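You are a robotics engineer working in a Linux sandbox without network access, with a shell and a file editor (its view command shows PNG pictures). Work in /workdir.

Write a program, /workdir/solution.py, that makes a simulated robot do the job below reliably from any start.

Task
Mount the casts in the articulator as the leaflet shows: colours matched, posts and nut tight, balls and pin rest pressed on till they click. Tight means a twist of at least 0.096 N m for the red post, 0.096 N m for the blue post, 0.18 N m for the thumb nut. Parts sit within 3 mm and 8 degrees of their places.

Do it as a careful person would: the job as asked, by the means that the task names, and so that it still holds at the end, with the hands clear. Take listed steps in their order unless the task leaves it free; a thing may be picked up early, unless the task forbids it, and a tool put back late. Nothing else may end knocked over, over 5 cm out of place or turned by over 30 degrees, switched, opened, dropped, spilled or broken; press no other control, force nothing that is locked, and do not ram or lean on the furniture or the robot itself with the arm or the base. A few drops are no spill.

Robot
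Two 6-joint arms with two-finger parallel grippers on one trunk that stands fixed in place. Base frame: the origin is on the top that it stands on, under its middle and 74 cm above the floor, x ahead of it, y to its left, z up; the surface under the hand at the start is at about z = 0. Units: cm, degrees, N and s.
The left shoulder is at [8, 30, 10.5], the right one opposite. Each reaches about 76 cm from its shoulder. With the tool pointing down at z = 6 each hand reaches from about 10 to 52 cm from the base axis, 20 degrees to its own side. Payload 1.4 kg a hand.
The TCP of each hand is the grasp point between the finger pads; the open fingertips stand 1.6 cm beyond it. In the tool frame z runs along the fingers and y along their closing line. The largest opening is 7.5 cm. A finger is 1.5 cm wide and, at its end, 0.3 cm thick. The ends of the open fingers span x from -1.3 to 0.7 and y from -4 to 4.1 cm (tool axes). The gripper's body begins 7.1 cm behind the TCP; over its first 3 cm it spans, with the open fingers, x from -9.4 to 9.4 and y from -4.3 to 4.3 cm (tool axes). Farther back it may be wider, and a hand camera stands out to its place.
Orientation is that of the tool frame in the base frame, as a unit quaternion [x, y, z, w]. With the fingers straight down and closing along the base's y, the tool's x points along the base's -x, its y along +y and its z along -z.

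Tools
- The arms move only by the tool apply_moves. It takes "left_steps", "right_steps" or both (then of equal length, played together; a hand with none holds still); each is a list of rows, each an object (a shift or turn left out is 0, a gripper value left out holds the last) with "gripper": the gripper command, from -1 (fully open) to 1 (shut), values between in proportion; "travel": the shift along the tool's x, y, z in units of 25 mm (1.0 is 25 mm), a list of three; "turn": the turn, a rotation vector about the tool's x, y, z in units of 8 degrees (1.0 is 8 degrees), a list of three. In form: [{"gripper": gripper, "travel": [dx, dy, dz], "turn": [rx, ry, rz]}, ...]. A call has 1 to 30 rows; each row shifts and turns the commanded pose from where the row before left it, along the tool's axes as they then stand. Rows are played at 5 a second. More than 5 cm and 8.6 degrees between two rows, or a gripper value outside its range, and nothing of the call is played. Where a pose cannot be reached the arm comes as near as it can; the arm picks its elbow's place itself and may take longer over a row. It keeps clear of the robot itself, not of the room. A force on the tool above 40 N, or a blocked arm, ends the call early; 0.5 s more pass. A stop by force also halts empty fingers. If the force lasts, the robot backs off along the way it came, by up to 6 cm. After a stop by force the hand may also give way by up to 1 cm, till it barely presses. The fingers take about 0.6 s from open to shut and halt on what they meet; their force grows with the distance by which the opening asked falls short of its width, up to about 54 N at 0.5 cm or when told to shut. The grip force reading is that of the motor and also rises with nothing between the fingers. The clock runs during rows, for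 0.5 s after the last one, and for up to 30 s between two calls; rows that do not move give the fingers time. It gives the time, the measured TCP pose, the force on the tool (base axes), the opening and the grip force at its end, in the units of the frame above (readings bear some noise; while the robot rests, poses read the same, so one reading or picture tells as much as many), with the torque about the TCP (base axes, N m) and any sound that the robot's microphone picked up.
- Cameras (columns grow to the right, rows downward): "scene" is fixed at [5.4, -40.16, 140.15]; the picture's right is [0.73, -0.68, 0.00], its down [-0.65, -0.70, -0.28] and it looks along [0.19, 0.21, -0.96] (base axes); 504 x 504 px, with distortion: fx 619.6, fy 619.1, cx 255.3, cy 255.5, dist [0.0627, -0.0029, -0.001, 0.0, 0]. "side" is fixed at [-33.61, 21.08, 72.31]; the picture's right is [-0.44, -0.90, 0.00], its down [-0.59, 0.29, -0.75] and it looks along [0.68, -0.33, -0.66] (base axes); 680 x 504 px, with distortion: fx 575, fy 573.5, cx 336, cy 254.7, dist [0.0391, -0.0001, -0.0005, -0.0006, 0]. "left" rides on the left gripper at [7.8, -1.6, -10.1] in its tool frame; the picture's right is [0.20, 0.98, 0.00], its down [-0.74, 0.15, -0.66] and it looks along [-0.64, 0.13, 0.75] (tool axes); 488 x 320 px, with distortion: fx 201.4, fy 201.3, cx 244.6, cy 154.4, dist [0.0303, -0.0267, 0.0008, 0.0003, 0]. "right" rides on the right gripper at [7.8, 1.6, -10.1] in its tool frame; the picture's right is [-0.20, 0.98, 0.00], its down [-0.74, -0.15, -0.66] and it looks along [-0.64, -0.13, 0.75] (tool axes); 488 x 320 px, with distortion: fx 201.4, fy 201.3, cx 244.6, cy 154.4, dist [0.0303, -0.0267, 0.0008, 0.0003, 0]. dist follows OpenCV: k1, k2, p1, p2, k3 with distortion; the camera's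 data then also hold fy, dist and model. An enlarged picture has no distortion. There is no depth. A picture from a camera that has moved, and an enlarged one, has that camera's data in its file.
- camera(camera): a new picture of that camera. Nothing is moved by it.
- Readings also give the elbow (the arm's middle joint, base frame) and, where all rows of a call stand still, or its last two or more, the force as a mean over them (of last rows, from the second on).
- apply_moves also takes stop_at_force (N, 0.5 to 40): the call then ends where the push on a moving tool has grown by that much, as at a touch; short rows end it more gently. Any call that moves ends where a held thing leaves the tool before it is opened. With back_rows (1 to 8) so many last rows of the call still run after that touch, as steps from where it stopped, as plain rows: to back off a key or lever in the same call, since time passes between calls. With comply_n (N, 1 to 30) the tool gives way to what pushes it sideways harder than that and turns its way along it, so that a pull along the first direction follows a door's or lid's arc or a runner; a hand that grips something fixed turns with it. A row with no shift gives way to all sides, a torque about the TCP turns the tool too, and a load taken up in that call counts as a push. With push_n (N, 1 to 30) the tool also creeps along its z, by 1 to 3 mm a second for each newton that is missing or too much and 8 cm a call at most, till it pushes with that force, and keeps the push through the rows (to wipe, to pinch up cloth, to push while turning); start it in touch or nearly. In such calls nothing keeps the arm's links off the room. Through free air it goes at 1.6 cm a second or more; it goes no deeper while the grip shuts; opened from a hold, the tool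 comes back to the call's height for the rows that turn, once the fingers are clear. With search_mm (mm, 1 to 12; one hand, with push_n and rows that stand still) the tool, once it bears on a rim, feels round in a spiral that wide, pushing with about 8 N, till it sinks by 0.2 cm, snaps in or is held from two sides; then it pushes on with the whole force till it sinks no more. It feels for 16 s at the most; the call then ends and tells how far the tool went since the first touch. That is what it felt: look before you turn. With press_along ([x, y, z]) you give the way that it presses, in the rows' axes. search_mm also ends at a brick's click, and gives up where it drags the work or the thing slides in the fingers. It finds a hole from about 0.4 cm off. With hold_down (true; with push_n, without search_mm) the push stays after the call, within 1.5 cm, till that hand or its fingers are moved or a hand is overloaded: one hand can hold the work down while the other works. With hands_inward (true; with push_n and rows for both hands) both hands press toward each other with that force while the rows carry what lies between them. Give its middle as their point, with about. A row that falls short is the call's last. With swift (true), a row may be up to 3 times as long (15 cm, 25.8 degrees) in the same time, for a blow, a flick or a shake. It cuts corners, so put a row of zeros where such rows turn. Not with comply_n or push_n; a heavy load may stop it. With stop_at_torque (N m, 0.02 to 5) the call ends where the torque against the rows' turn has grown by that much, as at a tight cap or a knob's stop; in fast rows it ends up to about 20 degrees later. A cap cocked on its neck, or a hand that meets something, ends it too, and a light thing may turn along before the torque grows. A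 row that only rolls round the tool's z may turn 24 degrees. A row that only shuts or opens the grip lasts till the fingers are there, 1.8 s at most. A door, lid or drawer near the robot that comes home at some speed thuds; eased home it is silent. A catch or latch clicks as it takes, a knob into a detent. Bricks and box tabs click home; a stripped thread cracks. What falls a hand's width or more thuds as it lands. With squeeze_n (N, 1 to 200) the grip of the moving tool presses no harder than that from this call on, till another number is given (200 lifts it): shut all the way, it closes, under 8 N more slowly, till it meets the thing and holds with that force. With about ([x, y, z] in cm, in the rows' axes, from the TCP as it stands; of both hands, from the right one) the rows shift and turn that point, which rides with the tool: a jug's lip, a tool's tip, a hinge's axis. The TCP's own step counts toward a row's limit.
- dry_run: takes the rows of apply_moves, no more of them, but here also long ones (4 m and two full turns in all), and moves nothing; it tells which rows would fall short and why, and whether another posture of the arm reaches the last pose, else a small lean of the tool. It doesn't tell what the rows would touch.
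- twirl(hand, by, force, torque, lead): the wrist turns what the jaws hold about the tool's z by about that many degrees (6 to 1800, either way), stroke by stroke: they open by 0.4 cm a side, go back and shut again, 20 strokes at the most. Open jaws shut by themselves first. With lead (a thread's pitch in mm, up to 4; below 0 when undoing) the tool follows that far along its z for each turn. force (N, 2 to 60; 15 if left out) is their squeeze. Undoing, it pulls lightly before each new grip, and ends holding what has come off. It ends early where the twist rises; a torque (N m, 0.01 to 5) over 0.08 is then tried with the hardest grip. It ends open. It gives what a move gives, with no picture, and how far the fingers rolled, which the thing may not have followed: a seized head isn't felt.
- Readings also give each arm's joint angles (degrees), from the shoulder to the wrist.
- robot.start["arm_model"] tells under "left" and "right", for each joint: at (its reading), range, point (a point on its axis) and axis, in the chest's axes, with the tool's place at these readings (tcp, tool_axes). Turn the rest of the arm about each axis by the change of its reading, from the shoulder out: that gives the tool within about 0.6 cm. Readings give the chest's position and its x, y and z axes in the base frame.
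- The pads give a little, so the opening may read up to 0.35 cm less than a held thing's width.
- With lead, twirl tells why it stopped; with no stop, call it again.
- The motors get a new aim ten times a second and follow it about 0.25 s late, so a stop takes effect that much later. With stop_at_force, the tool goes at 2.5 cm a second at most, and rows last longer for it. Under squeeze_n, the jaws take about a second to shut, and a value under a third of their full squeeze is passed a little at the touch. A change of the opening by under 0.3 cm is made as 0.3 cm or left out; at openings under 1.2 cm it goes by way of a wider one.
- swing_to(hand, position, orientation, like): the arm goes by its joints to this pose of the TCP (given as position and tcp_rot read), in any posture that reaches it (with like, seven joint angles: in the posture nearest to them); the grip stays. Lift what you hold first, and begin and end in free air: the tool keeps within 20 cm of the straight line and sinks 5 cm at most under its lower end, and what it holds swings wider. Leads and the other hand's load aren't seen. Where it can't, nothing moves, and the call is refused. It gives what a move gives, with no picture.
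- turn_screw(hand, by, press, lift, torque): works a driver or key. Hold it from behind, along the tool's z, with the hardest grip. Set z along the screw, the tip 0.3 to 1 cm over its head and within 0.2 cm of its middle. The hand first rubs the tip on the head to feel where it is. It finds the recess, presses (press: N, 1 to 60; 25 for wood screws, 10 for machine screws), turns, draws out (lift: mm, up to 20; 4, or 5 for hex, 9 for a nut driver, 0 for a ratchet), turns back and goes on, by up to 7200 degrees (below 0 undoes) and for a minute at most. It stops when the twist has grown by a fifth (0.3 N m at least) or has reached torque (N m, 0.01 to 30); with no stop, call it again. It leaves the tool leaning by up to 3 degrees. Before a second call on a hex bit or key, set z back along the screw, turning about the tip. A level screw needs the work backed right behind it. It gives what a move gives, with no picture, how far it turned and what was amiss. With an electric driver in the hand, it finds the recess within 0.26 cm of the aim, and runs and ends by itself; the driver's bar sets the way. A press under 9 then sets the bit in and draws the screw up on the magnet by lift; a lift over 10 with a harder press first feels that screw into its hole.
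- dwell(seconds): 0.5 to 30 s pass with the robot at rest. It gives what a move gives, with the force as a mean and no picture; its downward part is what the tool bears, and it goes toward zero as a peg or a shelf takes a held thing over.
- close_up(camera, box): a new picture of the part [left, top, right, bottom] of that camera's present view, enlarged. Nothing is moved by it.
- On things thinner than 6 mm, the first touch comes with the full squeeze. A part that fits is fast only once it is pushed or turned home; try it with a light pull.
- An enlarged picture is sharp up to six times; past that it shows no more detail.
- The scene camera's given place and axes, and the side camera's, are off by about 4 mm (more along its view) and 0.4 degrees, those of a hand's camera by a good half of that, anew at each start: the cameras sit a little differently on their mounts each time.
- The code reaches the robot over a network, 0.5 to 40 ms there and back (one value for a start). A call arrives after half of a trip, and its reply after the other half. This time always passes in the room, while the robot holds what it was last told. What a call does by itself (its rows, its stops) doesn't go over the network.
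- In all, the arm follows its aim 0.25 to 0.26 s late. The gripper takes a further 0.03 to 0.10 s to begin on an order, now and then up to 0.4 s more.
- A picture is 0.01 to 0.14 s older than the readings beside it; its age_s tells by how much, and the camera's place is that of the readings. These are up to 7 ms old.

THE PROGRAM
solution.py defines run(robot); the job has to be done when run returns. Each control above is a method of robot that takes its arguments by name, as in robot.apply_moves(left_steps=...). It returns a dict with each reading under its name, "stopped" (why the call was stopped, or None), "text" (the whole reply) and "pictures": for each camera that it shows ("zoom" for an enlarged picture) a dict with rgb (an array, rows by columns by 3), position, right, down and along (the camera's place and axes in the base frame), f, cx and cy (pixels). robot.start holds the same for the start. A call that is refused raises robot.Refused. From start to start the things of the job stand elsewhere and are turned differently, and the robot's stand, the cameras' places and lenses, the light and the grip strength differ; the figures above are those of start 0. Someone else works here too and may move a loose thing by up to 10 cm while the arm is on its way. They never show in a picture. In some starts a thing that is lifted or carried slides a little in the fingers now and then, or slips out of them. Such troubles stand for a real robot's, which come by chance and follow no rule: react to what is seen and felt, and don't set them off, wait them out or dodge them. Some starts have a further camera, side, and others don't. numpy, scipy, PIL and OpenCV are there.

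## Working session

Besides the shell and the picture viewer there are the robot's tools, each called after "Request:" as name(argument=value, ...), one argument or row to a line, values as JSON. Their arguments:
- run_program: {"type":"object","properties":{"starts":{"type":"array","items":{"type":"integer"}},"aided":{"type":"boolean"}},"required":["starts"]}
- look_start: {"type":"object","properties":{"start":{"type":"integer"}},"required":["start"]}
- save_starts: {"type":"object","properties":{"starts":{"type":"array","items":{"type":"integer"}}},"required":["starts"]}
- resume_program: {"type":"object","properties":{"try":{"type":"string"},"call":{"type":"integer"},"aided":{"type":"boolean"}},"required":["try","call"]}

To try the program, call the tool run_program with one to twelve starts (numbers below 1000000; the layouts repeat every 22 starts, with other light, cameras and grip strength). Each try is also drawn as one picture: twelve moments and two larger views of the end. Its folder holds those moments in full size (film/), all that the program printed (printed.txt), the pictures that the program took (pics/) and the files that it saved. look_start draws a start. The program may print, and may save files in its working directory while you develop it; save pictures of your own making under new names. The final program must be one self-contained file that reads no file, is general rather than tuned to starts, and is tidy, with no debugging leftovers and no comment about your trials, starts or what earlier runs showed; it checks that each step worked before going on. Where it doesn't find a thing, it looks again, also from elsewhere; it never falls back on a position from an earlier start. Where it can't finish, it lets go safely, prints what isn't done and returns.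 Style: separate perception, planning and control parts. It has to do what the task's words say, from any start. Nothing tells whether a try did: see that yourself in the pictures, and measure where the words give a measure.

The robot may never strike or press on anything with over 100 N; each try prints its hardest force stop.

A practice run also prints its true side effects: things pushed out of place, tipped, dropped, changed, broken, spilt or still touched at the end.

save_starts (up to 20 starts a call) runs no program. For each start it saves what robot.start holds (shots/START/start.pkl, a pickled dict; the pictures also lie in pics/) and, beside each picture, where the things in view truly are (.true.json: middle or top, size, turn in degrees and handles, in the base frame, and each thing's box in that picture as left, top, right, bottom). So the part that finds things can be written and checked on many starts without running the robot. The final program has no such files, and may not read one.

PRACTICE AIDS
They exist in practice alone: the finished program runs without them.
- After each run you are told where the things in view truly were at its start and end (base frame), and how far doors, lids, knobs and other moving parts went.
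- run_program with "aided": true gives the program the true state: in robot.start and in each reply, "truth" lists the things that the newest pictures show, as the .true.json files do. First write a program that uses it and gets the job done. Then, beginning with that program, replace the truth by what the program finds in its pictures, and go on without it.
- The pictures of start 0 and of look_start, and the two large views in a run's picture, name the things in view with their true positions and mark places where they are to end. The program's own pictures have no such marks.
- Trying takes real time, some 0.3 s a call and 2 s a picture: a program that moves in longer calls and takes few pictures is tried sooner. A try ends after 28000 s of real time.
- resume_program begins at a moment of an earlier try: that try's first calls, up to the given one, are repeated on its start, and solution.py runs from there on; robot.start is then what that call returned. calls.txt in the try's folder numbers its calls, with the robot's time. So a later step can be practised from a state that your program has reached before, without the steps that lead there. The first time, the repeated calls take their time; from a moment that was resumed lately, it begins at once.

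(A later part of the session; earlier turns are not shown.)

```bash
cd /workdir && cat src/f_planner.py src/e_room.py
```

```text
# ======================================================================================
# Planning: grips and moves
# ======================================================================================

PAD = np.array([(x, 0, z) for z in np.arange(1.55, -1.6, -0.1) for x in np.arange(0.55, max(-1.5, 0.9 * z - 1.95), -0.1)])


@dataclass
class Grip:
    """A pose of the tool in a part's frame, the part's width between the pads, and a penalty.

    With a skew the hand comes turned about the upright, and the closing fingers turn the part.
    They also level it, as they always close along a level line.
    """
    pose: np.ndarray
    width: float
    cost: float = 0.0
    spare: float = 1.3
    skew: float = 0.0

    @property
    def opening(self):
        return min(self.width + self.spare, FULL_OPENING)

    def on(self, T):
        """Where the tool goes for this grip on a part at the pose T."""
        tool = T @ self.pose
        levelling = turn_onto(tool[:3, 1], unit(tool[:3, 1] * (1, 1, 0)))
        return turned(tool, rot(self.skew * Z) @ levelling, tool[:3, 3])


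def grips_at(centre, heights, width, yaws=(0,), tilts=range(-50, 51, 10), cost=0.0):
    """Grips whose pads close on an upright line of a part, between two heights.

    At yaw 0 they close along the part's y. A tilt turns the tool about its closing line.
    """
    out = []
    for tilt in tilts:
        lean = DOWN @ rot(tilt * DEG * Y)
        pad = PAD @ lean.T
        lift = heights[0] - pad[:, 2].min()
        ahead = -pad[pad[:, 2] + lift < heights[1] + 0.01, 0].mean() if tilt else 0.0
        out += [Grip(flat_pose(*centre, yaw * DEG) @ pose((ahead, 0, lift), lean), width, cost) for yaw in yaws]
    return out


def side_grips(heights, width):
    """Grips on a round part that lies on its side, with the fingertips just clear of the table."""
    out = []
    for tilt in (45, 50, 55, 60, 70, 80, 90, 100, 110, 120, 130, 135):
        for side in (1, -1):
            lean = DOWN @ rot(side * tilt * DEG * Y)
            pad = PAD @ lean.T
            ahead = -side * (width / 2 - 0.2 - (-side * pad[:, 0]).max())
            touching = pad[np.abs(pad[:, 0] + ahead) < 0.1, 2]
            lift = max(np.mean(heights) - touching.mean(), (heights[0] - pad[:, 2].min()) if tilt < 90 else -np.inf)
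            out.append(Grip(pose((ahead, 0, lift), lean), width, 0.3))
    return out


def end_grips(length):
    """Grips on both ends of a short round part that lies on its side."""
    lying = pose(length / 2 * Z, np.array([-Y, Z, -X]).T)
    return [Grip(lying @ grip.pose, length, 1.0) for grip in grips_at((0, 0), (-0.65, 0.5), length, both_ways(0))]


def tip_presses(centre, radius):
    """Poses in which the nearly shut fingertips bear on a ball, or with radius 0 on a flat top."""
    out = []
    for tilt in range(-20, 21, 5):
        lean = DOWN @ rot(tilt * DEG * Y)
        tip = (-0.5 * np.sign(tilt) * (radius == 0), 0, 1.55 + 0.9 * radius)
        out.append(Grip(pose(centre - lean @ tip, lean), 0.0, abs(tilt) / 10, 0.6))
    return out


def both_ways(*yaws):
    return [yaw + half for yaw in yaws for half in (0, 180)]


def cast_grips(heights):
    slanted = [g for s in (-1, 1) for g in grips_at((-0.51 * s, 0.14), heights, 6.5, both_ways(52 * s), cost=0.5)]
    return grips_at((0, 0), heights, 5.6, both_ways(0)) + grips_at((0, 1.4), heights, 6.65, both_ways(90), cost=0.5) + slanted


ANY_YAW = range(0, 360, 15)
GRIPS = {
    "base": grips_at((0, 0.5), (0.5, 1.5), 6.4, both_ways(90)) + grips_at((0, -4), (0.5, 1.5), 6.4, both_ways(90), cost=0.5),
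    "red post": grips_at((0, 0), (4.2, 6.7), 1.8, tilts=range(-70, 71, 10)) + side_grips((4.2, 6.7), 1.8),
    "beam": grips_at((0, 0), (0.15, 1.0), 2.2),
    "red ball": grips_at((0, 0), (0.25, 1.3), 1.8) + side_grips((0.15, 1.3), 1.8),
    "green plate": grips_at((0, 0), (0.2, 1.0), 5.6, ANY_YAW),
    "pin rest": grips_at((0, 0), (0.25, 1.2), 3.0),
    "lower cast": cast_grips((0.9, 2.3)),
    "wax bite": grips_at((0, -0.2), (0.15, 1.0), 5.1, both_ways(0)) + grips_at((0, 1.0), (0.15, 1.0), 6.6, both_ways(90), cost=0.5),
    "upper cast": cast_grips((2.0, 3.7)),
    "upper arm": grips_at((0, 2.6), (0.45, 1.2), 2.4, both_ways(90)),
    "incisal pin": grips_at((0, 0), (10.0, 11.6), 1.4, tilts=range(-35, 16, 5))
    + grips_at((0, 0), (10.0, 11.6), 1.4, tilts=(-60, -50, -40, 30, 40, 50), cost=4) + side_grips((10.0, 11.6), 1.4),
    "thumb nut": grips_at((0, 0), (0.3, 1.6), 2.8),
}
GRIPS.update({"blue post": GRIPS["red post"], "blue ball": GRIPS["red ball"], "orange plate": GRIPS["green plate"]})
OFF_CENTRE_GRIPS = {
    "red ball": end_grips(2.58),
    "blue ball": end_grips(2.58),
    "upper arm": [g for x in (-2.7, 2.7) for g in grips_at((x, 5.78), (0.45, 1.2), 2.4, both_ways(0))],
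    "beam": [g for x in (-3.5, 3.5) for g in grips_at((x, 0), (0.15, 1.0), 2.2)],
}
SCREW_GRIPS = {name: grips_at((0, 0), heights, width, tilts=(0, 5, -5, 10, -10, 20, -20, 30, -30, 40, -40, 50, -50)) for name, heights, width in (
    ("red post", (4.2, 6.7), 1.8), ("blue post", (4.2, 6.7), 1.8), ("thumb nut", (0.3, 1.6), 2.8))}
PRESSES = {"red ball": tip_presses(1.88 * Z, 0.7), "blue ball": tip_presses(1.88 * Z, 0.7), "pin rest": tip_presses(1.2 * Z, 0)}


def alike(name, T):
    """The turns about its own z that leave a part at the pose T as it is; on its side, y ends level."""
    if name not in ROUND_PARTS:
        yaws = np.array([0, np.pi][:1 + (name == "beam")])
    elif lies(T):
        yaws = np.arctan2(T[2, 1], T[2, 0]) + np.array([0, np.pi])
    else:
        yaws = np.array(ANY_YAW) * DEG - yaw_of(T)
    return pose(rotation=rot(yaws[:, None] * Z))


def solid_box(solid, margin):
    """The centre, half sizes and corner radius of a box around a solid."""
    halves = np.ptp(solid.corners, axis=0) / 2
    corners = np.abs(solid.corners - solid.centre)[:, :2]
    rounding = max(r for r in np.linspace(0, halves[:2].min(), 9)
                   if norm(np.maximum(corners - halves[:2] + r, 0)).max() < r + 0.06)
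    return solid.centre, halves + margin, rounding + margin


def box_balls(centre, halves, rounding):
    radius = max(halves.min(), 0.6)
    inner = np.maximum(halves - radius, 0)
    places = np.array(list(itertools.product(*(np.linspace(-h, h, int(np.ceil(h / radius)) + 1) for h in inner))))
    flat = np.maximum(np.abs(places[:, :2]) - halves[:2] + rounding, 0)
    excess = np.maximum(norm(flat) - max(rounding - radius, 0), 0) * (rounding > radius)
    places[:, :2] -= np.sign(places[:, :2]) * unit(flat) * excess[:, None]
    return np.c_[centre + places, np.full(len(places), radius)]


BOXES = {name: [solid_box(s, 0.4 * (name in SCENERY)) for s in shape.solids] for name, shape in SHAPES.items()}
BALLS = {name: np.vstack([box_balls(*box) for box in boxes]) for name, boxes in BOXES.items() if name not in SCENERY}


PARKINGS = np.array([(swing, -22, 106, 75, 90, 0) for swing in (-15, -30, -45)] + [(-60, 15, 80, 60, 90, 0)]) * DEG
CAUTIONS = 0.6, 0.1, -0.4
RELAY_COST = 3.0
SIGHT_LINE = np.linspace((7.8, 0, -10, 0), (3.8, 0, -2.5, 0), 6)


@dataclass
class Leg:
    """One carry: the hand, its grip, the pose to put the part in, and whether that is its seat."""
    side: str
    grip: Grip
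    goal: np.ndarray
    cost: float
    last: bool = False


class Planner:
    """Finds postures, routes and grips that keep clear of everything that is known."""

    def __init__(self, belief, finder):
        self.belief, self.finder, self.working = belief, finder, None
        self.passed = np.vstack([arm_balls(hand, side, np.array([hand.joints, PARKINGS[0]]), FULL_OPENING).reshape(-1, 4)
                                 for side, hand in belief.hands.items()])
        self.guards = {side: Guard(hand.chain, side) for side, hand in belief.hands.items()}
        self.obstacles = [(MAST_POSE @ pose(45 * Z), (2.6, 2.6, 45), 2.6), (pose(), (5.3, 5.3, 5), 5.3), (pose(), (4.3, 4.3, 11), 4.3)]
        self.caution, self.parking = CAUTIONS[0], PARKINGS[0]
        self.restless, self.random = 0.0, np.random.default_rng(0)

    def somehow(self, *plans):
        """What one of these ways of planning finds, as cautiously and with the idle arm as little aside as will do."""
        for self.caution, plan, self.parking in itertools.product(CAUTIONS, plans, PARKINGS):
            found = plan()
            if found is not None:
                return found
        self.caution, self.parking = CAUTIONS[0], PARKINGS[0]
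        return None

    def keeps_in(self, side, joints):
        """Whether an arm stays over the table, or where it has been; there is no telling what stands beyond."""
        known = Area(np.vstack([self.finder.table.corners, self.passed[:, :3]]))
        return known.depth(arm_balls(self.belief.hands[side], side, joints, FULL_OPENING)).min() > -2

    def parked(self, side):
        return self.parking if self.keeps_in(side, self.parking) else PARKINGS[0]

    def held(self, side):
        return [n for n in SHAPES if self.belief.root(n) == side]

    def load(self, side):
        """Balls that fill what a hand holds, in tool axes."""
        loads = [placed_balls(self.belief.frames[n].pose, BALLS[n]) for n in self.held(side)]
        return np.vstack(loads) if loads else None

    def room(self, side, moved=None, parked=False):
        """What one arm has to keep clear of, now or once the other is parked; moved gives other poses for some things."""
        poses = {n: self.belief.pose(n) for n in self.belief.known(SHAPES) if self.belief.root(n) is None}
        poses.update(moved or {})
        boxes = [(T @ pose(centre), halves, rounding) for n, T in poses.items() if T is not None
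                 for centre, halves, rounding in BOXES[n]]
        for other, hand in self.belief.hands.items():
            boxes += [(T @ pose(hand.chain.foot), (3.7, 10.1, 6.7), 0.1) for T in (np.eye(4), hand.footing)]
            if other != side:
                boxes.append((pose(hand.chain.foot + (0, 0, 7)), (5.5, 5.5, 8), 5.5))
                balls = arm_balls(hand, other, self.parked(other) if parked else hand.joints, FULL_OPENING)
                boxes += [(pose(b[:3]), (b[3] + 4,) * 3, b[3] + 4) for b in balls[balls[:, 3] > 0.75][::2]]
        return Room(boxes + self.obstacles)

    def clearance(self, side, room, joints, opening, load=None, table=0.0):
        balls = arm_balls(self.belief.hands[side], side, joints, opening, load)
        balls[..., :LINK_BALLS, 3] += 0.4 + self.caution
        guard = self.guards[side].clearance(joints, opening) - self.caution
        return np.minimum(room.clearance(balls, table), guard)

    def route(self, side, goal, opening):
        """Postures that lead the arm, with what it holds, to the posture goal."""
        hand, room, load = self.belief.hands[side], self.room(side), self.load(side)
        if self.clearance(side, room, goal[None], opening, load)[0] < -0.5:
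            raise Trouble(f"something is in the {side} arm's way")

        def draw(random):
            for reach in (0.15, 0.3, 0.5, 0.9, 1.3):
                low, high = np.minimum(hand.joints, goal) - reach, np.maximum(hand.joints, goal) + reach
                yield from hand.chain.within(random.uniform(low, high, (60, 6)), 3 * DEG)

        for margin in (2.5, 1.2):
            route = find_route(hand.joints, goal, lambda q: self.clearance(side, room, q, opening, load), draw, margin)
            if route is not None:
                return np.array(route)
        raise Trouble(f"the {side} arm finds no free way")

    def eased(self, side, T):
        """The posture for a pose, with the tool leaning outward as far as the wrist needs it."""
        hand = self.belief.hands[side]
        axis = unit(np.cross(T[:3, 3] - hand.chain.foot, Z))
        joints, slack = hand.joints_for(np.array([turned(T, rot(a * DEG * axis), T[:3, 3]) for a in range(0, 50, 3)]))
        return joints[np.argmax(slack > 2 * DEG)] if slack.max() > 2 * DEG else None

    def over(self, side, T, heights, opening):
        """The posture at the first of these heights over a pose that the arm reaches freely, or else at the last."""
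        room, load = self.room(side), self.load(side)
        for height in heights:
            joints = self.eased(side, shifted(T, height * Z))
            if joints is not None and self.clearance(side, room, joints[None], opening, load)[0] > 0:
                break
        return joints

    def tool_costs(self, side, tools, openings, room, lift):
        """How bad each pose of the tool is for a hand that comes to it from above; inf where it won't do."""
        hand = self.belief.hands[side]
        costs = np.full(len(tools), np.inf)
        use = np.flatnonzero(tools[:, 2, 2] < -0.2)
        if not len(use):
            return costs
        ways = [hand.joints_for(shifted(tools[use], height * Z)) for height in (0, lift)]
        slack = np.min([s for _, s in ways], 0)
        for opening in np.unique(openings[use][slack > 1.5 * DEG]):
            pick = np.flatnonzero((slack > 1.5 * DEG) & (openings[use] == opening))
            low, high = (q[pick] for q, _ in ways)
            free = self.clearance(side, room, low, opening, table=0.45)
            for share in (0.5, 1):
                still = free > 0.15
                if still.any():
                    free[still] = np.minimum(free[still], self.clearance(side, room, (low + share * (high - low))[still], opening))
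            hidden = 2 * (1.2 - room.clearance(placed_balls(tools[use[pick]], SIGHT_LINE), np.inf)).clip(0, 1.5)
            costs[use[pick]] = np.where(free > 0.15, 0.5 / free.clip(0.1) + 6 * DEG / slack[pick] + hidden, np.inf)
        return costs + np.arccos(-tools[:, 2, 2].clip(-1, 1)) / (40 * DEG)

    def grip_costs(self, side, name, grips, T, lift, among=None):
        """For each grip on a part at the pose T: how bad it is, and the best turn of it about the part."""
        turns = alike(name, T)
        among = np.arange(len(grips)) if among is None else np.flatnonzero(among)
        tools = T @ turns @ np.array([grips[k].pose for k in among])[:, None]
        openings = np.repeat([grips[k].opening for k in among], len(turns))
        costs = np.full((len(grips), len(turns)), np.inf)
        room = self.room(side, {name: T}, parked=True)
        costs[among] = self.tool_costs(side, tools.reshape(-1, 4, 4), openings, room, lift).reshape(len(among), -1)
        costs += self.restless * self.random.random(costs.shape[0])[:, None]
        return costs.min(1) + [g.cost / 2 for g in grips], turns[costs.argmin(1)]

    def viewpoint(self, side, target, roll, distance=10):
        """A free posture from which a hand's camera sees a point, with the tool rolled by that much."""
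        hand, room = self.belief.hands[side], self.room(side, parked=True)
        outward = np.arctan2(*(target - hand.chain.foot)[1::-1])
        for farther, lean in itertools.product((0, 4, 8, 14, 20), (10, 20, 30, 0, 40, 50, -10)):
            R = rot(outward * Z) @ rot(-lean * DEG * Y) @ DOWN @ rot(roll * DEG * Z)
< truncated lines 295-345 >
...nimum(free, room.clearance(balls, np.inf).reshape(len(spots), -1))
            tools = pose(level(spots, 3), rot(np.arctan2(*outward.T[::-1])[:, None] * Z) @ rot(-10 * DEG * Y) @ DOWN)
            awkward += (np.abs(norm(outward) - 34) + self.tool_costs(side, tools, np.full(len(spots), 5.0), room, 3)) / len(sides)
        order = np.argsort(awkward - 2 * free.mean(1))
        order = order[np.isfinite(awkward[order]) & (free[order].max(1) > 2)]
        return [rests[k][free[k] > 2] for k in order[spread_out(spots[order], 7, 6)]]

    def transfer(self, name, T, goal, lift, drop):
        """The first leg of a part's way from T to its goal: straight there, or to a rest on the table for a new grip."""
        grips = GRIPS[name]
        takes = {side: self.grip_costs(side, name, grips, T, lift) for side in SIDES}
        gives = {side: self.grip_costs(side, name, grips, goal, drop) for side in SIDES}

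        def leg(side, take, give, to):
            costs = take[0] + give[0]
            k = costs.argmin()
            grip = replace(grips[k], pose=take[1][k] @ grips[k].pose)
            return Leg(side, grip, to @ give[1][k] @ inverse(take[1][k]), costs[k], to is goal)

        plans = [[leg(side, takes[side], gives[side], goal)] for side in SIDES]

        def cost(plan):
            return sum(one.cost for one in plan) + RELAY_COST * (len(plan) - 1) + self.change_cost(plan[0].side)

        for first, second in sorted(itertools.product(SIDES, SIDES), key=lambda p: takes[p[0]][0].min() + gives[p[1]][0].min()):
            floor = takes[first][0].min() + gives[second][0].min() + RELAY_COST + 2
            if min(map(cost, plans)) <= floor + 1:
                break
            for rests in self.handy_rests(name, T, {first, second}, goal[:3, 3]):
                if min(map(cost, plans)) <= floor + 1:
                    break
                for rest in rests:
                    put = self.grip_costs(first, name, grips, rest, 1.5, np.isfinite(takes[first][0]))
                    if np.isfinite(put[0].min()):
                        again = self.grip_costs(second, name, grips, rest, 1.5, np.isfinite(gives[second][0]))
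                        plans.append([leg(first, takes[first], put, rest), leg(second, again, gives[second], goal)])
        best = min(plans, key=cost)
        return best[0] if np.isfinite(cost(best)) else None

    def put_away(self, side, name, grip, fall=0.0):
        """Legs that take a part in this grip to handy places on the table, or so little over it; the best first."""
        T, room, legs = self.belief.pose(name), self.room(side, {name: None}, True), []
        for rest in itertools.chain(*self.handy_rests(name, T, [side], T[:3, 3])):
            rests = rest @ alike(name, np.eye(4))
            costs = self.tool_costs(side, shifted(rests @ grip.pose, fall * Z), np.full(len(rests), grip.opening), room, 1.5)
            costs[np.abs((rests @ grip.pose)[:, 2, 1]) > 0.14] = np.inf
            legs.append(Leg(side, grip, rests[costs.argmin()], costs.min()))
        return sorted((leg for leg in legs if np.isfinite(leg.cost)), key=lambda leg: leg.cost)

    def bring_nearer(self, name, T, goal, lift, drop):
        """A leg that takes a part, by whatever grip reaches it, to a place from where it can go on; or None."""
        grips = [replace(g, pose=turn @ g.pose, skew=skew * DEG, spare=g.spare + abs(skew) / 20, cost=g.cost + abs(skew) / 10)
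                 for turn in alike(name, T) for g in GRIPS[name] + OFF_CENTRE_GRIPS.get(name, [])
                 for skew in range(-30, 31, 10) if not skew or lies(T) or name not in ROUND_PARTS]
        tools, openings = np.array([g.on(T) for g in grips]), np.array([g.opening for g in grips])
        costs = np.array([self.tool_costs(side, tools, openings, self.room(side, parked=True), lift) for side in SIDES])
        costs += [g.cost + self.restless * self.random.random() for g in grips]
        best = zip(*np.unravel_index(np.argsort(costs, None)[:min(np.isfinite(costs).sum(), 3)], costs.shape))
        legs = (leg for hand, k in best for leg in self.put_away(SIDES[hand], name, grips[k])[:24:2])
        return next((leg for leg in legs if self.transfer(name, leg.goal, goal, 1.5, drop)), None)

    def room_for_posts(self):
        """Where a stud is too near an arm's foot to screw a post on: a leg that slides the base a little. Else None."""
        T, feet = self.belief.pose("base"), np.array([hand.chain.foot for hand in self.belief.hands.values()])

        def room_at(B):
            return norm(carry(B, np.array([step.seat for step in STEPS[:2]]))[:, None] - feet).min()

        if room_at(T) > 12.5:
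            return None
        middle, room = point(T, SHAPES["base"].centre), self.room("left", {"base": None}, True)
        goals = [shifted(turned(T, rot(yaw * DEG * Z), middle), shift)
                 for shift in level(np.vstack([circle(3.4)[::2], circle(2)[::5]]), 0) for yaw in range(-18, 19, 6)]
        for goal in sorted(goals, key=room_at, reverse=True)[:40]:
            if room.clearance(placed_balls(between(T, goal, (0.5, 1)), BALLS["base"]), np.inf).min() > 0.8:
                leg = self.somehow(lambda: self.transfer("base", T, goal, 1.5, 1.5))
                if leg and leg.last:
                    return leg
        return None

    def next_leg(self, step, seat):
        task = step.name, self.belief.pose(step.name), seat, step.lift, step.entry + 0.7
        return self.somehow(lambda: self.transfer(*task), lambda: self.bring_nearer(*task))


def spread_out(spots, apart, count):
    """The numbers of the first few spots that lie this far apart."""
    out = []
    for k, spot in enumerate(spots):
        if len(out) < count and (norm(spots[out] - spot) >= apart).all():
            out.append(k)
    return out


def resting_poses(name, T):
    """The poses in which a part that is now at T may be left on the table, with its middle over the origin."""
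    yaws = np.arange(0, 360, 45) * DEG
    count = 0 if name == "incisal pin" else 1 if name in ROUND_PARTS else 4 if name == "beam" else 8
    standing = [flat_pose(0, 0, yaw) for yaw in yaws[:count]]
    may_lie = name == "incisal pin" or lies(T) and name in ROUND_PARTS
    return np.array(standing + [lying_pose(name, 0, 0, yaw) for yaw in yaws if may_lie])
def _finger_balls():
    """Balls (x, y outward from the pad, z, radius) that fill one finger, in tool axes."""
    balls = []
    for z, left, thick in ((1.42, -0.7, 0.3), (1.0, -1.1, 0.42), (0.5, -1.55, 0.56), (0.0, -2.0, 0.7),
                           (-0.7, -2.7, 0.95), (-1.5, -3.7, 1.25), (-2.4, -5.2, 1.7), (-3.4, -7.0, 2.2),
                           (-4.7, -9.4, 2.4)):
        r = thick / 2
        count = int(min(5, np.ceil((0.55 - left) / (2.2 * r)) + 1))
        balls += [(x, r, z, r) for x in np.linspace(left + r, 0.55 - r, count)]
    return np.array(balls)


FINGER_BALLS = _finger_balls()
LINK_BALLS = 16


def hand_balls(opening, camera_side):
    """Balls (x, y, z, radius) that fill the hand with its camera, in tool axes."""
    fingers = [(FINGER_BALLS + (0, opening / 2, 0, 0)) * (1, side, 1, 1) for side in (1, -1)]
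    body = [(x, y, -6.7, 1.5) for x in (-8.0, -5.6, -3.2, -0.7) for y in (-3.0, -1.0, 1.0, 3.0)]
    body += [(-4.56, 0, z, 3.4) for z in (-10.0, -13.0, -16.0)] + [(-8.0, 0, -9.7, 2.2)]
    body += [(x, camera_side * (x + 2) / 6.5, -11.7, 0.9) for x in (0.0, 2.0, 4.0, 6.0)]
    body += [(8.6, camera_side * 1.75, -11.0, 2.4)]
    return np.vstack(fingers + [body])


@functools.cache
def link_balls(chain):
    """Balls that fill the arm's links at the rest posture: (link, balls) pairs."""
    _, shoulder, elbow, pitch, yaw, _ = chain.points
    upward = unit(np.cross(pitch - elbow, chain.axes[1]))
    knee = elbow + 4.5 * upward + 4 * unit(pitch - elbow)

    def row(a, b, count, radius):
        return np.c_[np.linspace(a, b, count), np.full(count, radius)]

    return [(1, row(shoulder + 0.3 * (elbow - shoulder), elbow, 5, 4.6)),
            (2, row(knee, pitch, 7, 4.3)),
            (3, np.vstack([row((pitch + yaw) / 2, yaw, 2, 4.6), [(*yaw - 2 * chain.axes[4], 4.3)]])),
            (4, row(chain.wrist, chain.wrist, 1, 3.8))]


def placed_balls(T, balls):
    centres = carry(T, balls[..., :3])
    return np.concatenate([centres, np.broadcast_to(balls[..., 3:], centres.shape[:-1] + (1,))], -1)


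def arm_balls(hand, side, joints, opening, load=None):
    """Balls that fill an arm, its hand and its load (balls in tool axes), for one or many postures."""
    links = hand.footing @ np.array(hand.chain.links(joints + hand.joint_errors(hand.joints)))
    tool = links[5] @ hand.chain.tool
    balls = [placed_balls(links[k], b) for k, b in link_balls(hand.chain)]
    balls.append(placed_balls(tool, hand_balls(opening, 1 if side == "right" else -1)))
    return np.concatenate(balls + ([] if load is None else [placed_balls(tool, load)]), -2)


class Room:
    """The table top and upright boxes with rounded corners that an arm has to keep clear of."""

    def __init__(self, boxes):
        poses, self.halves, self.rounding = (np.array(column, np.float32) for column in zip(*boxes))
        self.frames, self.centres = inverse(poses).astype(np.float32), poses[:, :3, 3]
        self.sizes = norm(self.halves)

    def clearance(self, balls, table=0.0, most=5.0):
        """The least free space, up to most, around each set of balls (n x m x 4)."""
        centres, radii = balls[..., :3].astype(np.float32), balls[..., 3].astype(np.float32)
        least = np.minimum((centres[..., 2] - radii).min(-1) + table, most)
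        low, high = (centres - radii[..., None]).min(1), (centres + radii[..., None]).max(1)
        away = norm(np.maximum(np.maximum(low[:, None] - self.centres, self.centres - high[:, None]), 0))
        for k, near in enumerate((away - self.sizes < most).T):
            if not near.any():
                continue
            over = np.abs(centres[near] @ self.frames[k, :3, :3].T + self.frames[k, :3, 3]) - self.halves[k]
            dx, dy = over[..., 0] + self.rounding[k], over[..., 1] + self.rounding[k]
            flat = np.hypot(np.maximum(dx, 0), np.maximum(dy, 0)) + np.minimum(np.maximum(dx, dy), 0)
            flat -= self.rounding[k]
            tall = over[..., 2]
            distance = np.hypot(np.maximum(flat, 0), np.maximum(tall, 0)) + np.minimum(np.maximum(flat, tall), 0)
            least[near] = np.minimum(least[near], (distance - radii[near]).min(-1))
        return least


class Guard:
    """Tells how far postures stay from those in which the robot halts an arm near its own body, or it has touched."""
    FINGER = np.array([(0.1, 0, 0.6, 0.6), (0.1, 0.8, -2.9, 0.8), (-3.5, -0.5, -3.6, 2.2),
                       (-0.2, 1.6, -6.2, 1.2), (-4.4, 0.8, -6.8, 1.9), (-8, 1.2, -6.2, 1.5)])
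    HAND = np.array([(8.6, 1.9, -11.3, 1.3), (7.1, 1.9, -10.3, 1.4), (-7.3, 1.8, -7.3, 2.2), (-7.3, -1.8, -7.3, 2.2),
                     (-4.6, 0, -9.5, 3.7), (-4.6, 0, -14.5, 3), (-4.6, 0, -17.5, 3)])

    def __init__(self, chain, side):
        self.chain, self.hand = chain, self.HAND * (1, 1 if side == "right" else -1, 1, 1)
        feet = [(pose(chain.foot * (1, side, 1)), (1.7, 8.8, 4.4), 0.1) for side in (1, -1)]
        self.fixed = Room(feet + [(pose(), (1.9, 1.9, 7.2), 1.9), (MAST_POSE @ pose(40 * Z), (0.1, 0.1, 40), 0.1)])
        _, shoulder, elbow, pitch, yaw, _ = chain.points
        self.shoulder = np.array([(*shoulder, 5.0), (*chain.foot[:2], shoulder[2], 4.8)])
        self.upper = np.c_[shoulder + np.outer((0.15, 0.3, 0.45, 0.6), elbow - shoulder), (4.9, 3.9, 4.1, 3.0)]
        self.wrist = np.array([(*pitch, 4.3), (*yaw, 3.7)])
        self.halts, self.touches = [], []

    def note_halt(self, joints, opening):
        """Take in that the robot halted the arm in this posture."""
        free = self.clearance(joints[None], opening)[0]
        if free < 2:
            self.halts.append((joints, free + 0.3))

    def clearance(self, joints, opening):
        links = self.chain.links(joints)
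        fingers = [(self.FINGER + (0, opening / 2, 0, 0)) * (1, side, 1, 1) for side in (1, -1)]
        hand = placed_balls(links[5] @ self.chain.tool, np.vstack([self.hand, *fingers]))
        arm = np.hstack([placed_balls(links[0], self.shoulder), placed_balls(links[1], self.upper)])[:, None]
        apart = norm(hand[:, :, None, :3] - arm[..., :3]) - hand[:, :, None, 3] - arm[..., 3]
        fixed = self.fixed.clearance(np.hstack([hand, placed_balls(links[3], self.wrist)]), np.inf, 8.0) - 2.5
        errors = [np.maximum(error - 0.12 * norm((joints - at) * JOINT_WEIGHTS), 0) for at, error in self.halts]
        touches = [norm((joints - at) * JOINT_WEIGHTS) - 3 for at in self.touches]
        return np.min([np.minimum(apart.min((1, 2)), fixed) - sum(errors), *touches], 0)


JOINT_WEIGHTS = np.array([40.0, 40.0, 35.0, 25.0, 20.0, 14.0])


def joint_way(a, b, step=1.5):
    count = int(np.ceil(norm((b - a) * JOINT_WEIGHTS) / step)) + 1
    return np.linspace(a, b, max(count, 2))


def find_route(start, goal, clearance, draw, margin):
    """Postures that lead from start to goal and keep a margin, except close to their ends."""
    ends = np.array([start, goal])
    at_ends = np.minimum(clearance(ends) - 0.15, margin)

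    def free(a, b):
        way = joint_way(a, b)
        away = norm((way[:, None] - ends) * JOINT_WEIGHTS)
        needed = np.minimum((at_ends + 0.1 * away).min(1), margin)
        return all((clearance(way[s]) >= needed[s]).all() for s in (np.s_[len(way) // 2 % 4::4], np.s_[:]))

    if free(start, goal):
        return [start, goal]
    random = np.random.default_rng(0)
    trees = [([start], [None]), ([goal], [None])]

    def grow(tree, aim, longest):
        nodes, parents = tree
        distances = norm((np.array(nodes) - aim) * JOINT_WEIGHTS)
        k = int(distances.argmin())
        new = nodes[k] + (aim - nodes[k]) * min(1, longest / (distances[k] + 1e-9))
        if not free(nodes[k], new):
            return None
        nodes.append(new)
        parents.append(k)
        return new

    def branch(tree):
        k, out = len(tree[0]) - 1, []
        while k is not None:
            out.append(tree[0][k])
            k = tree[1][k]
        return out

    for turn, aim in enumerate(draw(random)):
        new = grow(trees[turn % 2], aim, random.uniform(6, 30))
        if new is not None and grow(trees[1 - turn % 2], new, np.inf) is not None:
            route = branch(trees[0])[::-1] + branch(trees[1])[1:]
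            break
    else:
        return None
    for _ in range(2):
        dense = [route[0]] + [q for a, b in zip(route, route[1:]) for q in joint_way(a, b, 8)[1:]]
        route, k = [dense[0]], 0
        while k < len(dense) - 1:
            k = next((j for j in range(len(dense) - 1, k + 1, -1) if free(dense[k], dense[j])), k + 1)
            route.append(dense[k])
        route = route[::-1]
    return route
```

```bash
cd /workdir && cat dev/lg.sh dev/sm.sh; cat dev/t13.py; cat dev/fake.py; cat dev/t42.py; cat dev/trf.py
```

```text
#!/bin/bash
# lg.sh run [from pattern] [to pattern]: short log ; V=1 for glides, V=2 also looks
f=$(ls -d /workdir/runs/$1*|head -1)/log.txt
case ${V:-0} in 0) x="     look \|CHECKP\|glide:\|bear \|fingers \||take\||lower\|surprise\|trace";; 1) x="     look \|CHECKP";; *) x=CHECKP;; esac
sed -n "/${2:-.}/,/${3:-NOTHING}/p" $f | grep -v "$x" | cut -c1-${W:-150}
#!/bin/bash
# sm.sh RUN : troubles, pecks and time per start
for d in /workdir/runs/$1_start*; do echo "== $(basename $d) $(grep DONE $d/log.txt | tail -1 | cut -c1-60)"; awk '/\|lower /{n=0} /sank to/{n++} /DONE/{if(n>2) printf "   pecks %s %s: %d\n",$4,$5,n; n=0}' $d/log.txt; grep -E "TROUBLE|CRASH|gone|heard.*(thud|crack)" $d/log.txt | cut -c1-${W:-170} | head -${N:-8}; done
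from fake import *
A=[]
_fit=Eyes.fit
def fit(s,pic,cam,names):
    f=_fit(s,pic,cam,names); fr=sys._getframe(1).f_locals; n=names[0]; row=fr['row']; tr=Spy.truth.get(n)
    T=s.belief.pose(cam+' camera')@f[n].pose; y=np.arctan2(T[1,2],T[0,2]) if lies(T) and n!='leaflet' else yaw_of(T)
    ok='?' if tr is None or n=='leaflet' else 'F' if norm(row[1:3]-tr['centre'][:2])>3 else 'T' if (abs(wrap((y-tr['yaw']*DEG)*(1+(n=='beam'))))<.3 and lies(T)==(tr['tilt']>45)) or (n in ROUND_PARTS and tr['tilt']<45) else 'y'
    A.append((n,ok,row[0],np.average([f[k].match for k in names],weights=[f[k].length+1e-6 for k in names]),fr['own'],L)); return f
Eyes.fit=fit
for L in [int(a) for a in sys.argv[1:]] or FAKES:
    r=Fake(L); J=r.bench(); t=time.process_time()
    names=[n for n in SHAPES if n not in IN_BOARD]
    lost=J.finder.search('scene',names); row=[]
    for n in J.belief.known(SHAPES):
        if n not in Spy.truth or n=='leaflet': continue
        T=J.belief.pose(n); tr=Spy.truth[n]; d=point(T,SHAPES[n].centre)[:2]-tr['centre'][:2]
        if n=='base': d0=d
        dy=wrap((np.arctan2(T[1,2],T[0,2]) if lies(T) else yaw_of(T))-tr['yaw']*DEG)/DEG
        if n in ROUND_PARTS and not lies(T): dy=0
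        if n=='beam': dy=(dy+90)%180-90
        if norm(d-d0)>.6 or abs(dy)>5: row.append(n+' %.1f,%.1f,%.0f'%(*d,dy))
    print(L,'lost',[(n,np.round(Spy.truth[n]['centre'][:2]).tolist() if n in Spy.truth else None) for n in lost],'%.0fs %d shots'%(time.process_time()-t,r.shots),'cam',step_of(inverse(J.eyes.lenses['scene'].read_pose)@J.belief.pose('scene camera'))/U6,'OFF',row,'gone',J.finder.gone([n for n in J.belief.known(SHAPES) if n not in IN_BOARD]),flush=True)
for n in SHAPES:
    rows=sorted([a for a in A if a[0]==n],key=lambda a:(a[1],-a[2]-a[3]))
    if rows: print('%12s'%n,' '.join(f'{a[1]}{a[2]*100:.0f}/{a[3]*100:.0f}/{a[4]*100:.0f}' for k,a in enumerate(rows) if a[1] in 'T?' or sum(b[1]==a[1] for b in rows[:k])<4))
from env import *
FAKES=[0,1,4,5,12,15,20]
def undist(p):
    K=np.array([[p['f'],0,p['cx']-.5],[0,p.get('fy',p['f']),p['cy']-.5],[0,0,1]]); K2=K.copy(); K2[1,1]=K2[0,0]
    return dict(p,rgb=cv2.undistort(p['rgb'],K,np.array(p.get('dist',[0]*5),float),None,K2))
def crop(p,box,size):
    """emulated close_up of the pinhole picture p, whose f is `scale` times the lens's"""
    k=size[0]/(box[2]-box[0]); s=p.get('scale',1); q=k/s
    M=np.array([[q,0,(0.5*q-.5)-box[0]*k],[0,q,(0.5*q-.5)-box[1]*k]])
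    src=p['rgb'] if q>.7 else cv2.GaussianBlur(p['rgb'],(0,0),.4/q)
    return dict(p,rgb=cv2.warpAffine(src,M,tuple(size),flags=cv2.INTER_LINEAR),f=p['f']*q,cx=p['cx']*q-box[0]*k,cy=p['cy']*q-box[1]*k)
class Fake:
    def __init__(s,n):
        s.D=D=pickle.load(open(f'/workdir/runs/028_start{n}/data.pkl','rb')); s.start=D['start']; s.n=n; s.shots=0
        o=D['over']; cache=f'/workdir/runs/028_start{n}/even.npy'
        if os.path.exists(cache):
            D.pop('tiles'); s.views={'scene':dict(o,rgb=np.load(cache),f=o['f']*6,cx=o['cx']*6,cy=o['cy']*6,scale=6)}; return
        big=np.zeros((3024,3024,3),np.uint8); f=o['f']*6; cx,cy=o['cx']*6,o['cy']*6
        for t in D.pop('tiles').values():
            k=f/t['f']; M=np.array([[k,0,cx-.5-k*(t['cx']-.5)],[0,k,cy-.5-k*(t['cy']-.5)]])
            assert np.allclose(t['along'],o['along'],atol=2e-3)
            x0,y0=max(int(M[0,2])-6,0),max(int(M[1,2])-6,0); M[:,2]-=(x0,y0); v=big[y0:y0+530,x0:x0+530]
            w=cv2.warpAffine(t['rgb'],M,v.shape[1::-1],borderMode=cv2.BORDER_REPLICATE); m=cv2.warpAffine(np.ones((504,504),np.uint8),M,v.shape[1::-1],flags=cv2.INTER_NEAREST)>0
            ref=cv2.warpAffine(o['rgb'],np.array([[6,0,2.5-x0],[0,6,2.5-y0]],float),v.shape[1::-1],borderMode=cv2.BORDER_REPLICATE)
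            g=np.median((ref[m].astype(np.float32)+2)/(w[m]+2.),0); w=(w*g).clip(0,255).astype(np.uint8)
            m|=v.sum(2)==0; v[m]=w[m]
        s.views={'scene':dict(o,rgb=big,f=f,cx=cx,cy=cy,scale=6)}; np.save(cache,big)
    def close_up(s,camera,box):
        s.shots+=1
        if camera=='scene' and box[2]-box[0]>503: return {'pictures':{'zoom':s.D['over']}}
        return {'pictures':{'zoom':crop(s.views[camera],box,s.start['pictures'][camera]['rgb'].shape[1::-1])}}
    def bench(s,reading=None):
        J=Bench(s); r=reading or s.D['parked']
        for k in SIDES: J.belief.follow(k,r)
        Spy.truth={}
        for f in glob.glob(f'/workdir/shots/{s.n}/pics/*.true.json'):
            for t in json.load(open(f))['things']: Spy.truth.setdefault(SHORT.get(t['name'],t['name']),t)
        Spy.truth.update(s.D['truth']); return J
from feas import *
ALL=sorted(int(d) for d in os.listdir('/workdir/shots') if os.path.exists(f'/workdir/shots/{d}/start.pkl'))
def setup(n):
    r=R0(n); b=Belief(); st=r.start
    for k in SIDES: b.add_hand(k,Chain(st['arm_model'][k],np.array(st['chest position'])),st)
    e=Eyes(r,b); F=Finder(b,e); pic=Picture(undist(st['pictures']['scene'])); truth={}
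    for f in glob.glob(f'/workdir/shots/{n}/pics/*.true.json'):
        for t in json.load(open(f))['things']: truth.setdefault(SHORT.get(t['name'],t['name']),t)
    if 'board' not in truth and 'red post' in truth and 'blue post' in truth:
        a,c=(np.array(truth[k]['centre']) for k in('red post','blue post')); truth['board']=dict(centre=[c[0],c[1],2.1],yaw=np.arctan2(*(c-a)[1::-1])/DEG,tilt=0)
    return b,e,F,pic,truth
PR={}
def probes_of(F,name):
    if name not in PR: PR[name]=F.probes(name,stances(name)[0],.3)
    return PR[name]
def true_row(v,F,name,t):
    p=np.array(t['centre'][:2],float); y=t['yaw']*DEG
    if name=='leaflet': p=p+(rot(y*Z)@(0,-1.9,0))[:2]
    pr=probes_of(F,name); g=grid_of([p-1.2,p+1.3],.2); s=v.score(pr,g,y); k=s.argmax()
    return np.r_[s[k],g[k],y],pr
if __name__=='__main__':
    S=[]
    for n in ALL:
        b,e,F,pic,truth=setup(n); v=View(pic,b.pose('scene camera'),e.arms_in('scene')); shade=shades(cv2.GaussianBlur(pic.rgb,(0,0),.6))-v.table
        w=np.exp(-(norm(shade[...,:2]-(-.02,.01))/.07)**2).astype(np.float32)*~v.covered
        sg=pic.focal*3/140; local=cv2.GaussianBlur(shade*w[...,None],(0,0),sg)/(cv2.GaussianBlur(w,(0,0),sg)[...,None]+.02)
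        for name,t in truth.items():
            if name not in SHAPES or name in IN_BOARD: continue
            row,pr=true_row(v,F,name,t); P=carry(flat_pose(*row[1:]),pr.points); ok=v.shows(P)
            if ok.mean()<.9: continue
            r,c,_=v._pixels(P[ok]); S+=[(n,name,k,s,l) for k,s,l in zip(pr.colours[ok],shade[r,c],local[r,c])]
    pickle.dump(S,open('/tmp/S.pkl','wb'))
    names=list(COLOURS)
    for key in sorted({(s[2],s[1] if s[2] else '') for s in S}):
        sel=[s for s in S if s[2]==key[0] and (not key[0] or s[1]==key[1])]
        # medians per thing and start
        per={}
        for s in sel: per.setdefault(s[:2],[]).append(np.r_[s[3],s[3]-s[4]])
        M=np.array([np.median(x,0) for x in per.values()])
        print('%7s %12s n%3d'%(names[key[0]],key[1],len(M)),'glob',M[:,:3].mean(0),M[:,:3].std(0),'min/max b %.2f %.2f'%(M[:,2].min(),M[:,2].max()),'| loc',M[:,3:].mean(0),M[:,3:].std(0))
def _tpos(name):
    t=Spy.truth.get(name); return None if t is None else np.array(t['centre'][:2])
_search=Finder.search; _confirm=Finder.confirm; _efit=Eyes.fit; NOTE=[]
def efit(s,pic,cam,names):
    f=_efit(s,pic,cam,names); fr=sys._getframe(1)
    if fr.f_code.co_name=='confirm': NOTE.append('row %.2f m%.2f l%.0f'%(fr.f_locals['row'][0],f[names[0]].match,f[names[0]].length))
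    return f
Eyes.fit=efit
_sus=View.suspects
def sus(s,probes,spots,yaws):
    r=_sus(s,probes,spots,yaws); fr=sys._getframe(1)
    if fr.f_code.co_name=='confirm': NOTE.append('best %.2f'%(r[0,0] if len(r) else 0)+(str(s.by_colour(probes,r[0])) if len(r) else ''))
    elif fr.f_code.co_name=='search' and len(fr.f_locals['names'])<4:
        p=_tpos(fr.f_locals['name'])
        if p is not None:
            g=grid_of([p-1.5,p+1.5],.3); sc=max(s.score(probes,g,y).max() for y in yaws)
            log('      at truth',fr.f_locals['name'],'shows %.2f score %.2f'%(s.shows(level(p[None],0)+probes.points).mean(),sc),'top',r[0] if len(r) else None)
    return r
View.suspects=sus
def confirm(s,camera,name,stance,row,table):
    NOTE.clear(); r=_confirm(s,camera,name,stance,row,table); p=_tpos(name); d=-1 if p is None else norm(row[1:3]-p)
    if r!=(d<3) and d>=0 or os.environ.get('ALL'): log('      confirm',camera,name,'%s off %.1f score %.2f'%('FALSE' if r else 'MISSED',d,row[0]),NOTE)
    return r
Finder.confirm=confirm
```

```bash
cd /workdir && grep -n "TROUBLE\|STEP\|DONE" runs/040_start20/log.txt | tail -30 | cut -c1-170; sed -n 293,346p src/f_planner.py
```

```text
95:[138 242s] DONE blue post cpu 59 22:18
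169:[240 413s] DONE red post cpu 69 22:22
199:[275 444s] DONE beam cpu 75 22:22
363:[460 575s] ||||TROUBLE in lower : the blue ball does not go on @ ['lower']
392:[491 605s] DONE blue ball cpu 101 22:27
431:[535 652s] DONE red ball cpu 105 22:28
457:[560 677s] DONE green plate cpu 109 22:28
498:[605 715s] DONE pin rest cpu 113 22:29
558:[683 787s] DONE lower cast cpu 121 22:31
566:[687 802s] ||||TROUBLE in reach_for : the right arm was stopped in row 27 (right hand): the arm was blocked (arm near the robot's body); the commanded pose is now the
578:[693 810s] ||||TROUBLE in reach_for : the right arm came too near to the robot @ ['reach_for', 'go_over', 'go', 'travel', 'command', 'call']
586:[696 812s] |||TROUBLE in glide : the right arm came too near to the robot @ ['glide', 'command', 'call']
595:[703 818s] |||||TROUBLE in glide : the right arm came too near to the robot @ ['glide', 'command', 'call']
607:[709 826s] ||||TROUBLE in reach_for : the right arm came too near to the robot @ ['reach_for', 'go_over', 'go', 'travel', 'command', 'call']
618:[715 837s] ||||TROUBLE in look_down_on : the left arm does not reach there @ ['look_down_on', 'go']
627:[719 840s] ||||TROUBLE in look_down_on : the left arm does not reach there @ ['look_down_on', 'go']
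636:[723 845s] ||||TROUBLE in look_down_on : the left arm does not reach there @ ['look_down_on', 'go']
        for farther, lean in itertools.product((0, 4, 8, 14, 20), (10, 20, 30, 0, 40, 50, -10)):
            R = rot(outward * Z) @ rot(-lean * DEG * Y) @ DOWN @ rot(roll * DEG * Z)
            joints, slack = hand.joints_for(pose(target - R @ (4.9 - 0.29 * (distance + farther), 0, distance + farther), R))
            if slack > 3 * DEG and self.clearance(side, room, joints[None], FULL_OPENING)[0] > 4 and self.keeps_in(side, joints):
                return joints
        return None

    def aside(self, side, joints, opening):
        """A free posture like this one, but with the camera swung round the tool for a second view."""
        hand = self.belief.hands[side]
        rolls = np.outer(np.array([55, 45, 35]) * DEG, [1, -1]).ravel() * np.sign(hand.joints[5] - joints[5] + 1e-6)
        postures = joints + np.outer(rolls, np.eye(6)[5])
        free = self.clearance(side, self.room(side), postures, opening, self.load(side))
        fine = (free > 1.2) & (hand.chain.slack(postures) > 1.5 * DEG)
        return postures[fine.argmax()] if fine.any() else None

    def approach(self, name, grips):
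        """The hand and the grip that come best to just over a part, or None."""
        raised = [replace(g, pose=shifted(g.pose, 0.6 * Z)) for g in grips]
        ways = {side: self.grip_costs(side, name, raised, self.belief.pose(name), 0.5) for side in SIDES}
        side = min(SIDES, key=lambda s: ways[s][0].min() + self.change_cost(s))
        costs, turns = ways[side]
        k = costs.argmin()
        return (side, replace(grips[k], pose=turns[k] @ grips[k].pose)) if np.isfinite(costs[k]) else None

    def change_cost(self, side):
        return 0.0 if side == self.working else 0.5

    def sweep(self, name, T, grips):
        """The hand, the grip and the angle of the longest clockwise stroke that turns a part at T."""
        yaws = -np.arange(0, 720, 6) * DEG
        turns = pose(rotation=rot(yaws[:, None] * Z))
        strokes = []
        for side, grip in itertools.product(SIDES, grips):
            room = self.room(side, {name: T}, parked=True)
            costs = self.tool_costs(side, T @ turns[:60] @ grip.pose, np.full(60, grip.opening), room, 0.6)
            fine = np.tile(costs < 6, 2)
            for first in np.flatnonzero(fine[:60] & ~np.roll(fine, 1)[:60]):
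                count = np.argmin(fine[first:])
                worth = min(count, 34) * (1 - 0.12 * (costs[(first + np.arange(count)) % 60].mean() + self.change_cost(side)))
                first, count = first + max(count - 34, 0) // 2, min(count, 34)
                strokes.append((worth, side, replace(grip, pose=turns[first] @ grip.pose), (count - 1) * 6 * DEG))
        return max(strokes, key=lambda s: s[0])[1:] if strokes else None

    def handy_rests(self, name, T, sides, near):
        """For each of a few places that these hands reach well: the free poses in which a part at T may be left there."""
        spots = grid_of([(8, -45), (52, 46)], 3.0)
        spots = spots[self.finder.table.depth(spots) > 5 + SHAPES[name].radius]
        rests = pose(level(spots, 0))[:, None] @ resting_poses(name, T)
        balls, free, awkward = placed_balls(rests.reshape(-1, 4, 4), BALLS[name]), np.inf, 0.05 * norm(spots - near[:2])
        for side in sides:
            room, outward = self.room(side, {name: None}, True), spots - self.belief.hands[side].chain.foot[:2]
            free = np.minimum(free, room.clearance(balls, np.inf).reshape(len(spots), -1))
            tools = pose(level(spots, 3), rot(np.arctan2(*outward.T[::-1])[:, None] * Z) @ rot(-10 * DEG * Y) @ DOWN)
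```

```bash
cd /workdir && sed -n 558,622p runs/040_start20/log.txt | cut -c1-260; sed -n 686,712p runs/040_start20/calls.txt | cut -c1-200; ls runs/040_start20 runs/040_start20/film | head -50
```

```text
[683 787s] DONE lower cast cpu 121 22:31
[683 787s]    = lower cast: true xy [ 0.   -0.06] z [2.5, 6.2] yaw 0 tilt 0 | belief [ 0.05 -0.02 -0.04] yaw -0.3 tilt 0.2
[683 787s] do wax bite
[684 787s]    plan leg(right grip(tilt 0 skew -10) [14.  3.  0.] c1.0 relay) -14.999999999999998
[685 795s] ||take right wax bite grip(tilt 0 skew -10)
[686 800s]     > apply_moves {'stopped': "stopped in row 27 (right hand): the arm was blocked (arm near the robot's body); the commanded pose is now the measured one", 'stops so far': 1, 'stopped in row 27 (right hand)': "the arm was blocked (arm near the robo
[686 800s] ||||back_out .
[687 802s]     > apply_moves {'stops so far': 1}
[687 802s] ||||TROUBLE in reach_for : the right arm was stopped in row 27 (right hand): the arm was blocked (arm near the robot's body); the commanded pose is now the measured one @ ['reach_for', 'go_over', 'go', 'travel', 'command']
[687 802s] |recover wax bite the right arm was stopped in row 27 (right hand): the arm was blocked (arm near the robot's body); the commanded pose is now the measured one
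[688 803s]     > dwell {'stops so far': 1}
[688 803s]    astray 42.27 -5.82 148.5
[689 804s]     > apply_moves {'stops so far': 1}
[689 804s]    fingers 7.48 0.0 {}
[690 805s]     > apply_moves {'stops so far': 1}
[691 805s]    plan leg(right grip(tilt 0 skew -10) [14.  3.  0.] c1.0 relay) -14.999999999999998
[691 805s] ||take right wax bite grip(tilt 0 skew -10)
[692 808s]     > swing_to {'stops so far': 1}
[693 810s]     > apply_moves {'right hand out of reach, approached as far as the arm can': "row 5 (row 5: the arm would meet the robot's body; short by 0.6 cm and 2.0 degrees)", 'stops so far': 1}
[693 810s]    halts [np.float64(0.31343393325805663)]
[693 810s] ||||TROUBLE in reach_for : the right arm came too near to the robot @ ['reach_for', 'go_over', 'go', 'travel', 'command', 'call']
[693 810s] |recover wax bite the right arm came too near to the robot
[694 811s]     > dwell {'stops so far': 1}
[694 811s]    astray 42.27 -5.82 148.5
[695 812s]     > apply_moves {'stops so far': 1}
[695 812s]    fingers 7.48 0.1 {}
[696 812s]     > apply_moves {'right hand out of reach, approached as far as the arm can': "row 1 (row 1: the arm would meet the robot's body; short by 0.6 cm and 0.0 degrees)", 'stops so far': 1}
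[696 812s]    halts [np.float64(0.31343393325805663), np.float64(-0.046253858989990626)]
[696 812s] |||TROUBLE in glide : the right arm came too near to the robot @ ['glide', 'command', 'call']
[697 812s]    plan leg(right grip(tilt 0 skew -10) [14.  3.  0.] c1.0 relay) -14.999999999999998
[697 812s] ||take right wax bite grip(tilt 0 skew -10)
[699 816s]     > apply_moves {'stops so far': 1}
[700 816s]     look r wax bite m0.79 l44 d0.17
[701 817s]     > apply_moves {'stops so far': 1}
[702 817s]     look r wax bite m0.82 l43 d0.08
[703 818s]     > apply_moves {'right hand out of reach, approached as far as the arm can': "row 2 (row 2: the arm would meet the robot's body; short by 0.5 cm and 0.0 degrees)", 'stops so far': 1}
[703 818s]    halts [np.float64(0.31343393325805663), np.float64(-0.046253858989990626), np.float64(0.4151251792907715)]
[703 818s] |||||TROUBLE in glide : the right arm came too near to the robot @ ['glide', 'command', 'call']
[703 818s] |recover wax bite the right arm came too near to the robot
[704 819s]     > dwell {'stops so far': 1}
[704 819s]    astray 42.26 -5.82 148.5
[705 820s]     > apply_moves {'stops so far': 1}
[705 820s]    fingers 7.48 0.0 {}
[706 821s]     > apply_moves {'stops so far': 1}
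[707 821s]    plan leg(right grip(tilt -10 skew -20) [32. -9.  0.] c1.1 relay) -14.999999999999998
[707 821s] ||take right wax bite grip(tilt -10 skew -20)
[708 824s]     > swing_to {'stops so far': 1}
[709 826s]     > apply_moves {'right hand out of reach, approached as far as the arm can': "row 6 (row 6: the arm would meet the robot's body; short by 0.5 cm and 1.0 degrees)", 'stops so far': 1}
[709 826s]    halts [np.float64(0.31343393325805663), np.float64(-0.046253858989990626), np.float64(0.4151251792907715), np.float64(0.4629800796508789)]
[709 826s] ||||TROUBLE in reach_for : the right arm came too near to the robot @ ['reach_for', 'go_over', 'go', 'travel', 'command', 'call']
[709 826s] |recover wax bite the right arm came too near to the robot
[710 827s]     > dwell {'stops so far': 1}
[710 827s]    astray 42.26 -5.82 148.5
[711 828s]     > apply_moves {'stops so far': 1}
[711 828s]    fingers 7.48 0.2 {}
[712 829s]     > apply_moves {'stops so far': 1}
[713 829s]    plan None -14.999999999999998
[713 829s] ||inspect wax bite
[714 832s]     > swing_to {'stops so far': 1}
[715 837s]     > apply_moves {'stops so far': 1}
[715 837s] ||||TROUBLE in look_down_on : the left arm does not reach there @ ['look_down_on', 'go']
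[715 837s] |recover wax bite the left arm does not reach there
[716 838s]     > dwell {'stops so far': 1}
[716 838s]    astray 42.26 -5.82 148.5
[717 839s]     > apply_moves {'stops so far': 1}
686 800.5 s apply_moves
687 802.3 s apply_moves
688 803.3 s dwell
689 804.1 s apply_moves
690 805.2 s apply_moves
691 805.2 s close_up
692 808.2 s swing_to
693 809.8 s apply_moves
694 810.8 s dwell
695 811.5 s apply_moves
696 812.2 s apply_moves
697 812.2 s close_up
698 816.0 s apply_moves
699 816.0 s close_up
700 817.0 s apply_moves
701 817.0 s close_up
702 818.1 s apply_moves
703 819.1 s dwell
704 819.8 s apply_moves
705 820.9 s apply_moves
706 820.9 s close_up
707 824.0 s swing_to
708 825.7 s apply_moves
709 826.7 s dwell
710 827.5 s apply_moves
711 828.8 s apply_moves
712 828.8 s close_up
runs/040_start20:
calls.txt
cp_0.pkl
cp_1.pkl
cp_2.pkl
cp_3.pkl
cp_4.pkl
cp_5.pkl
cp_6.pkl
cp_7.pkl
cp_8.pkl
film
film.png
log.txt
looks
pics
printed.txt
solution.py

runs/040_start20/film:
00_0s.png
01_26s.png
02_71s.png
03_96s.png
04_145s.png
05_184s.png
06_266s.png
07_339s.png
08_479s.png
09_590s.png
10_768s.png
11_852s.png
```

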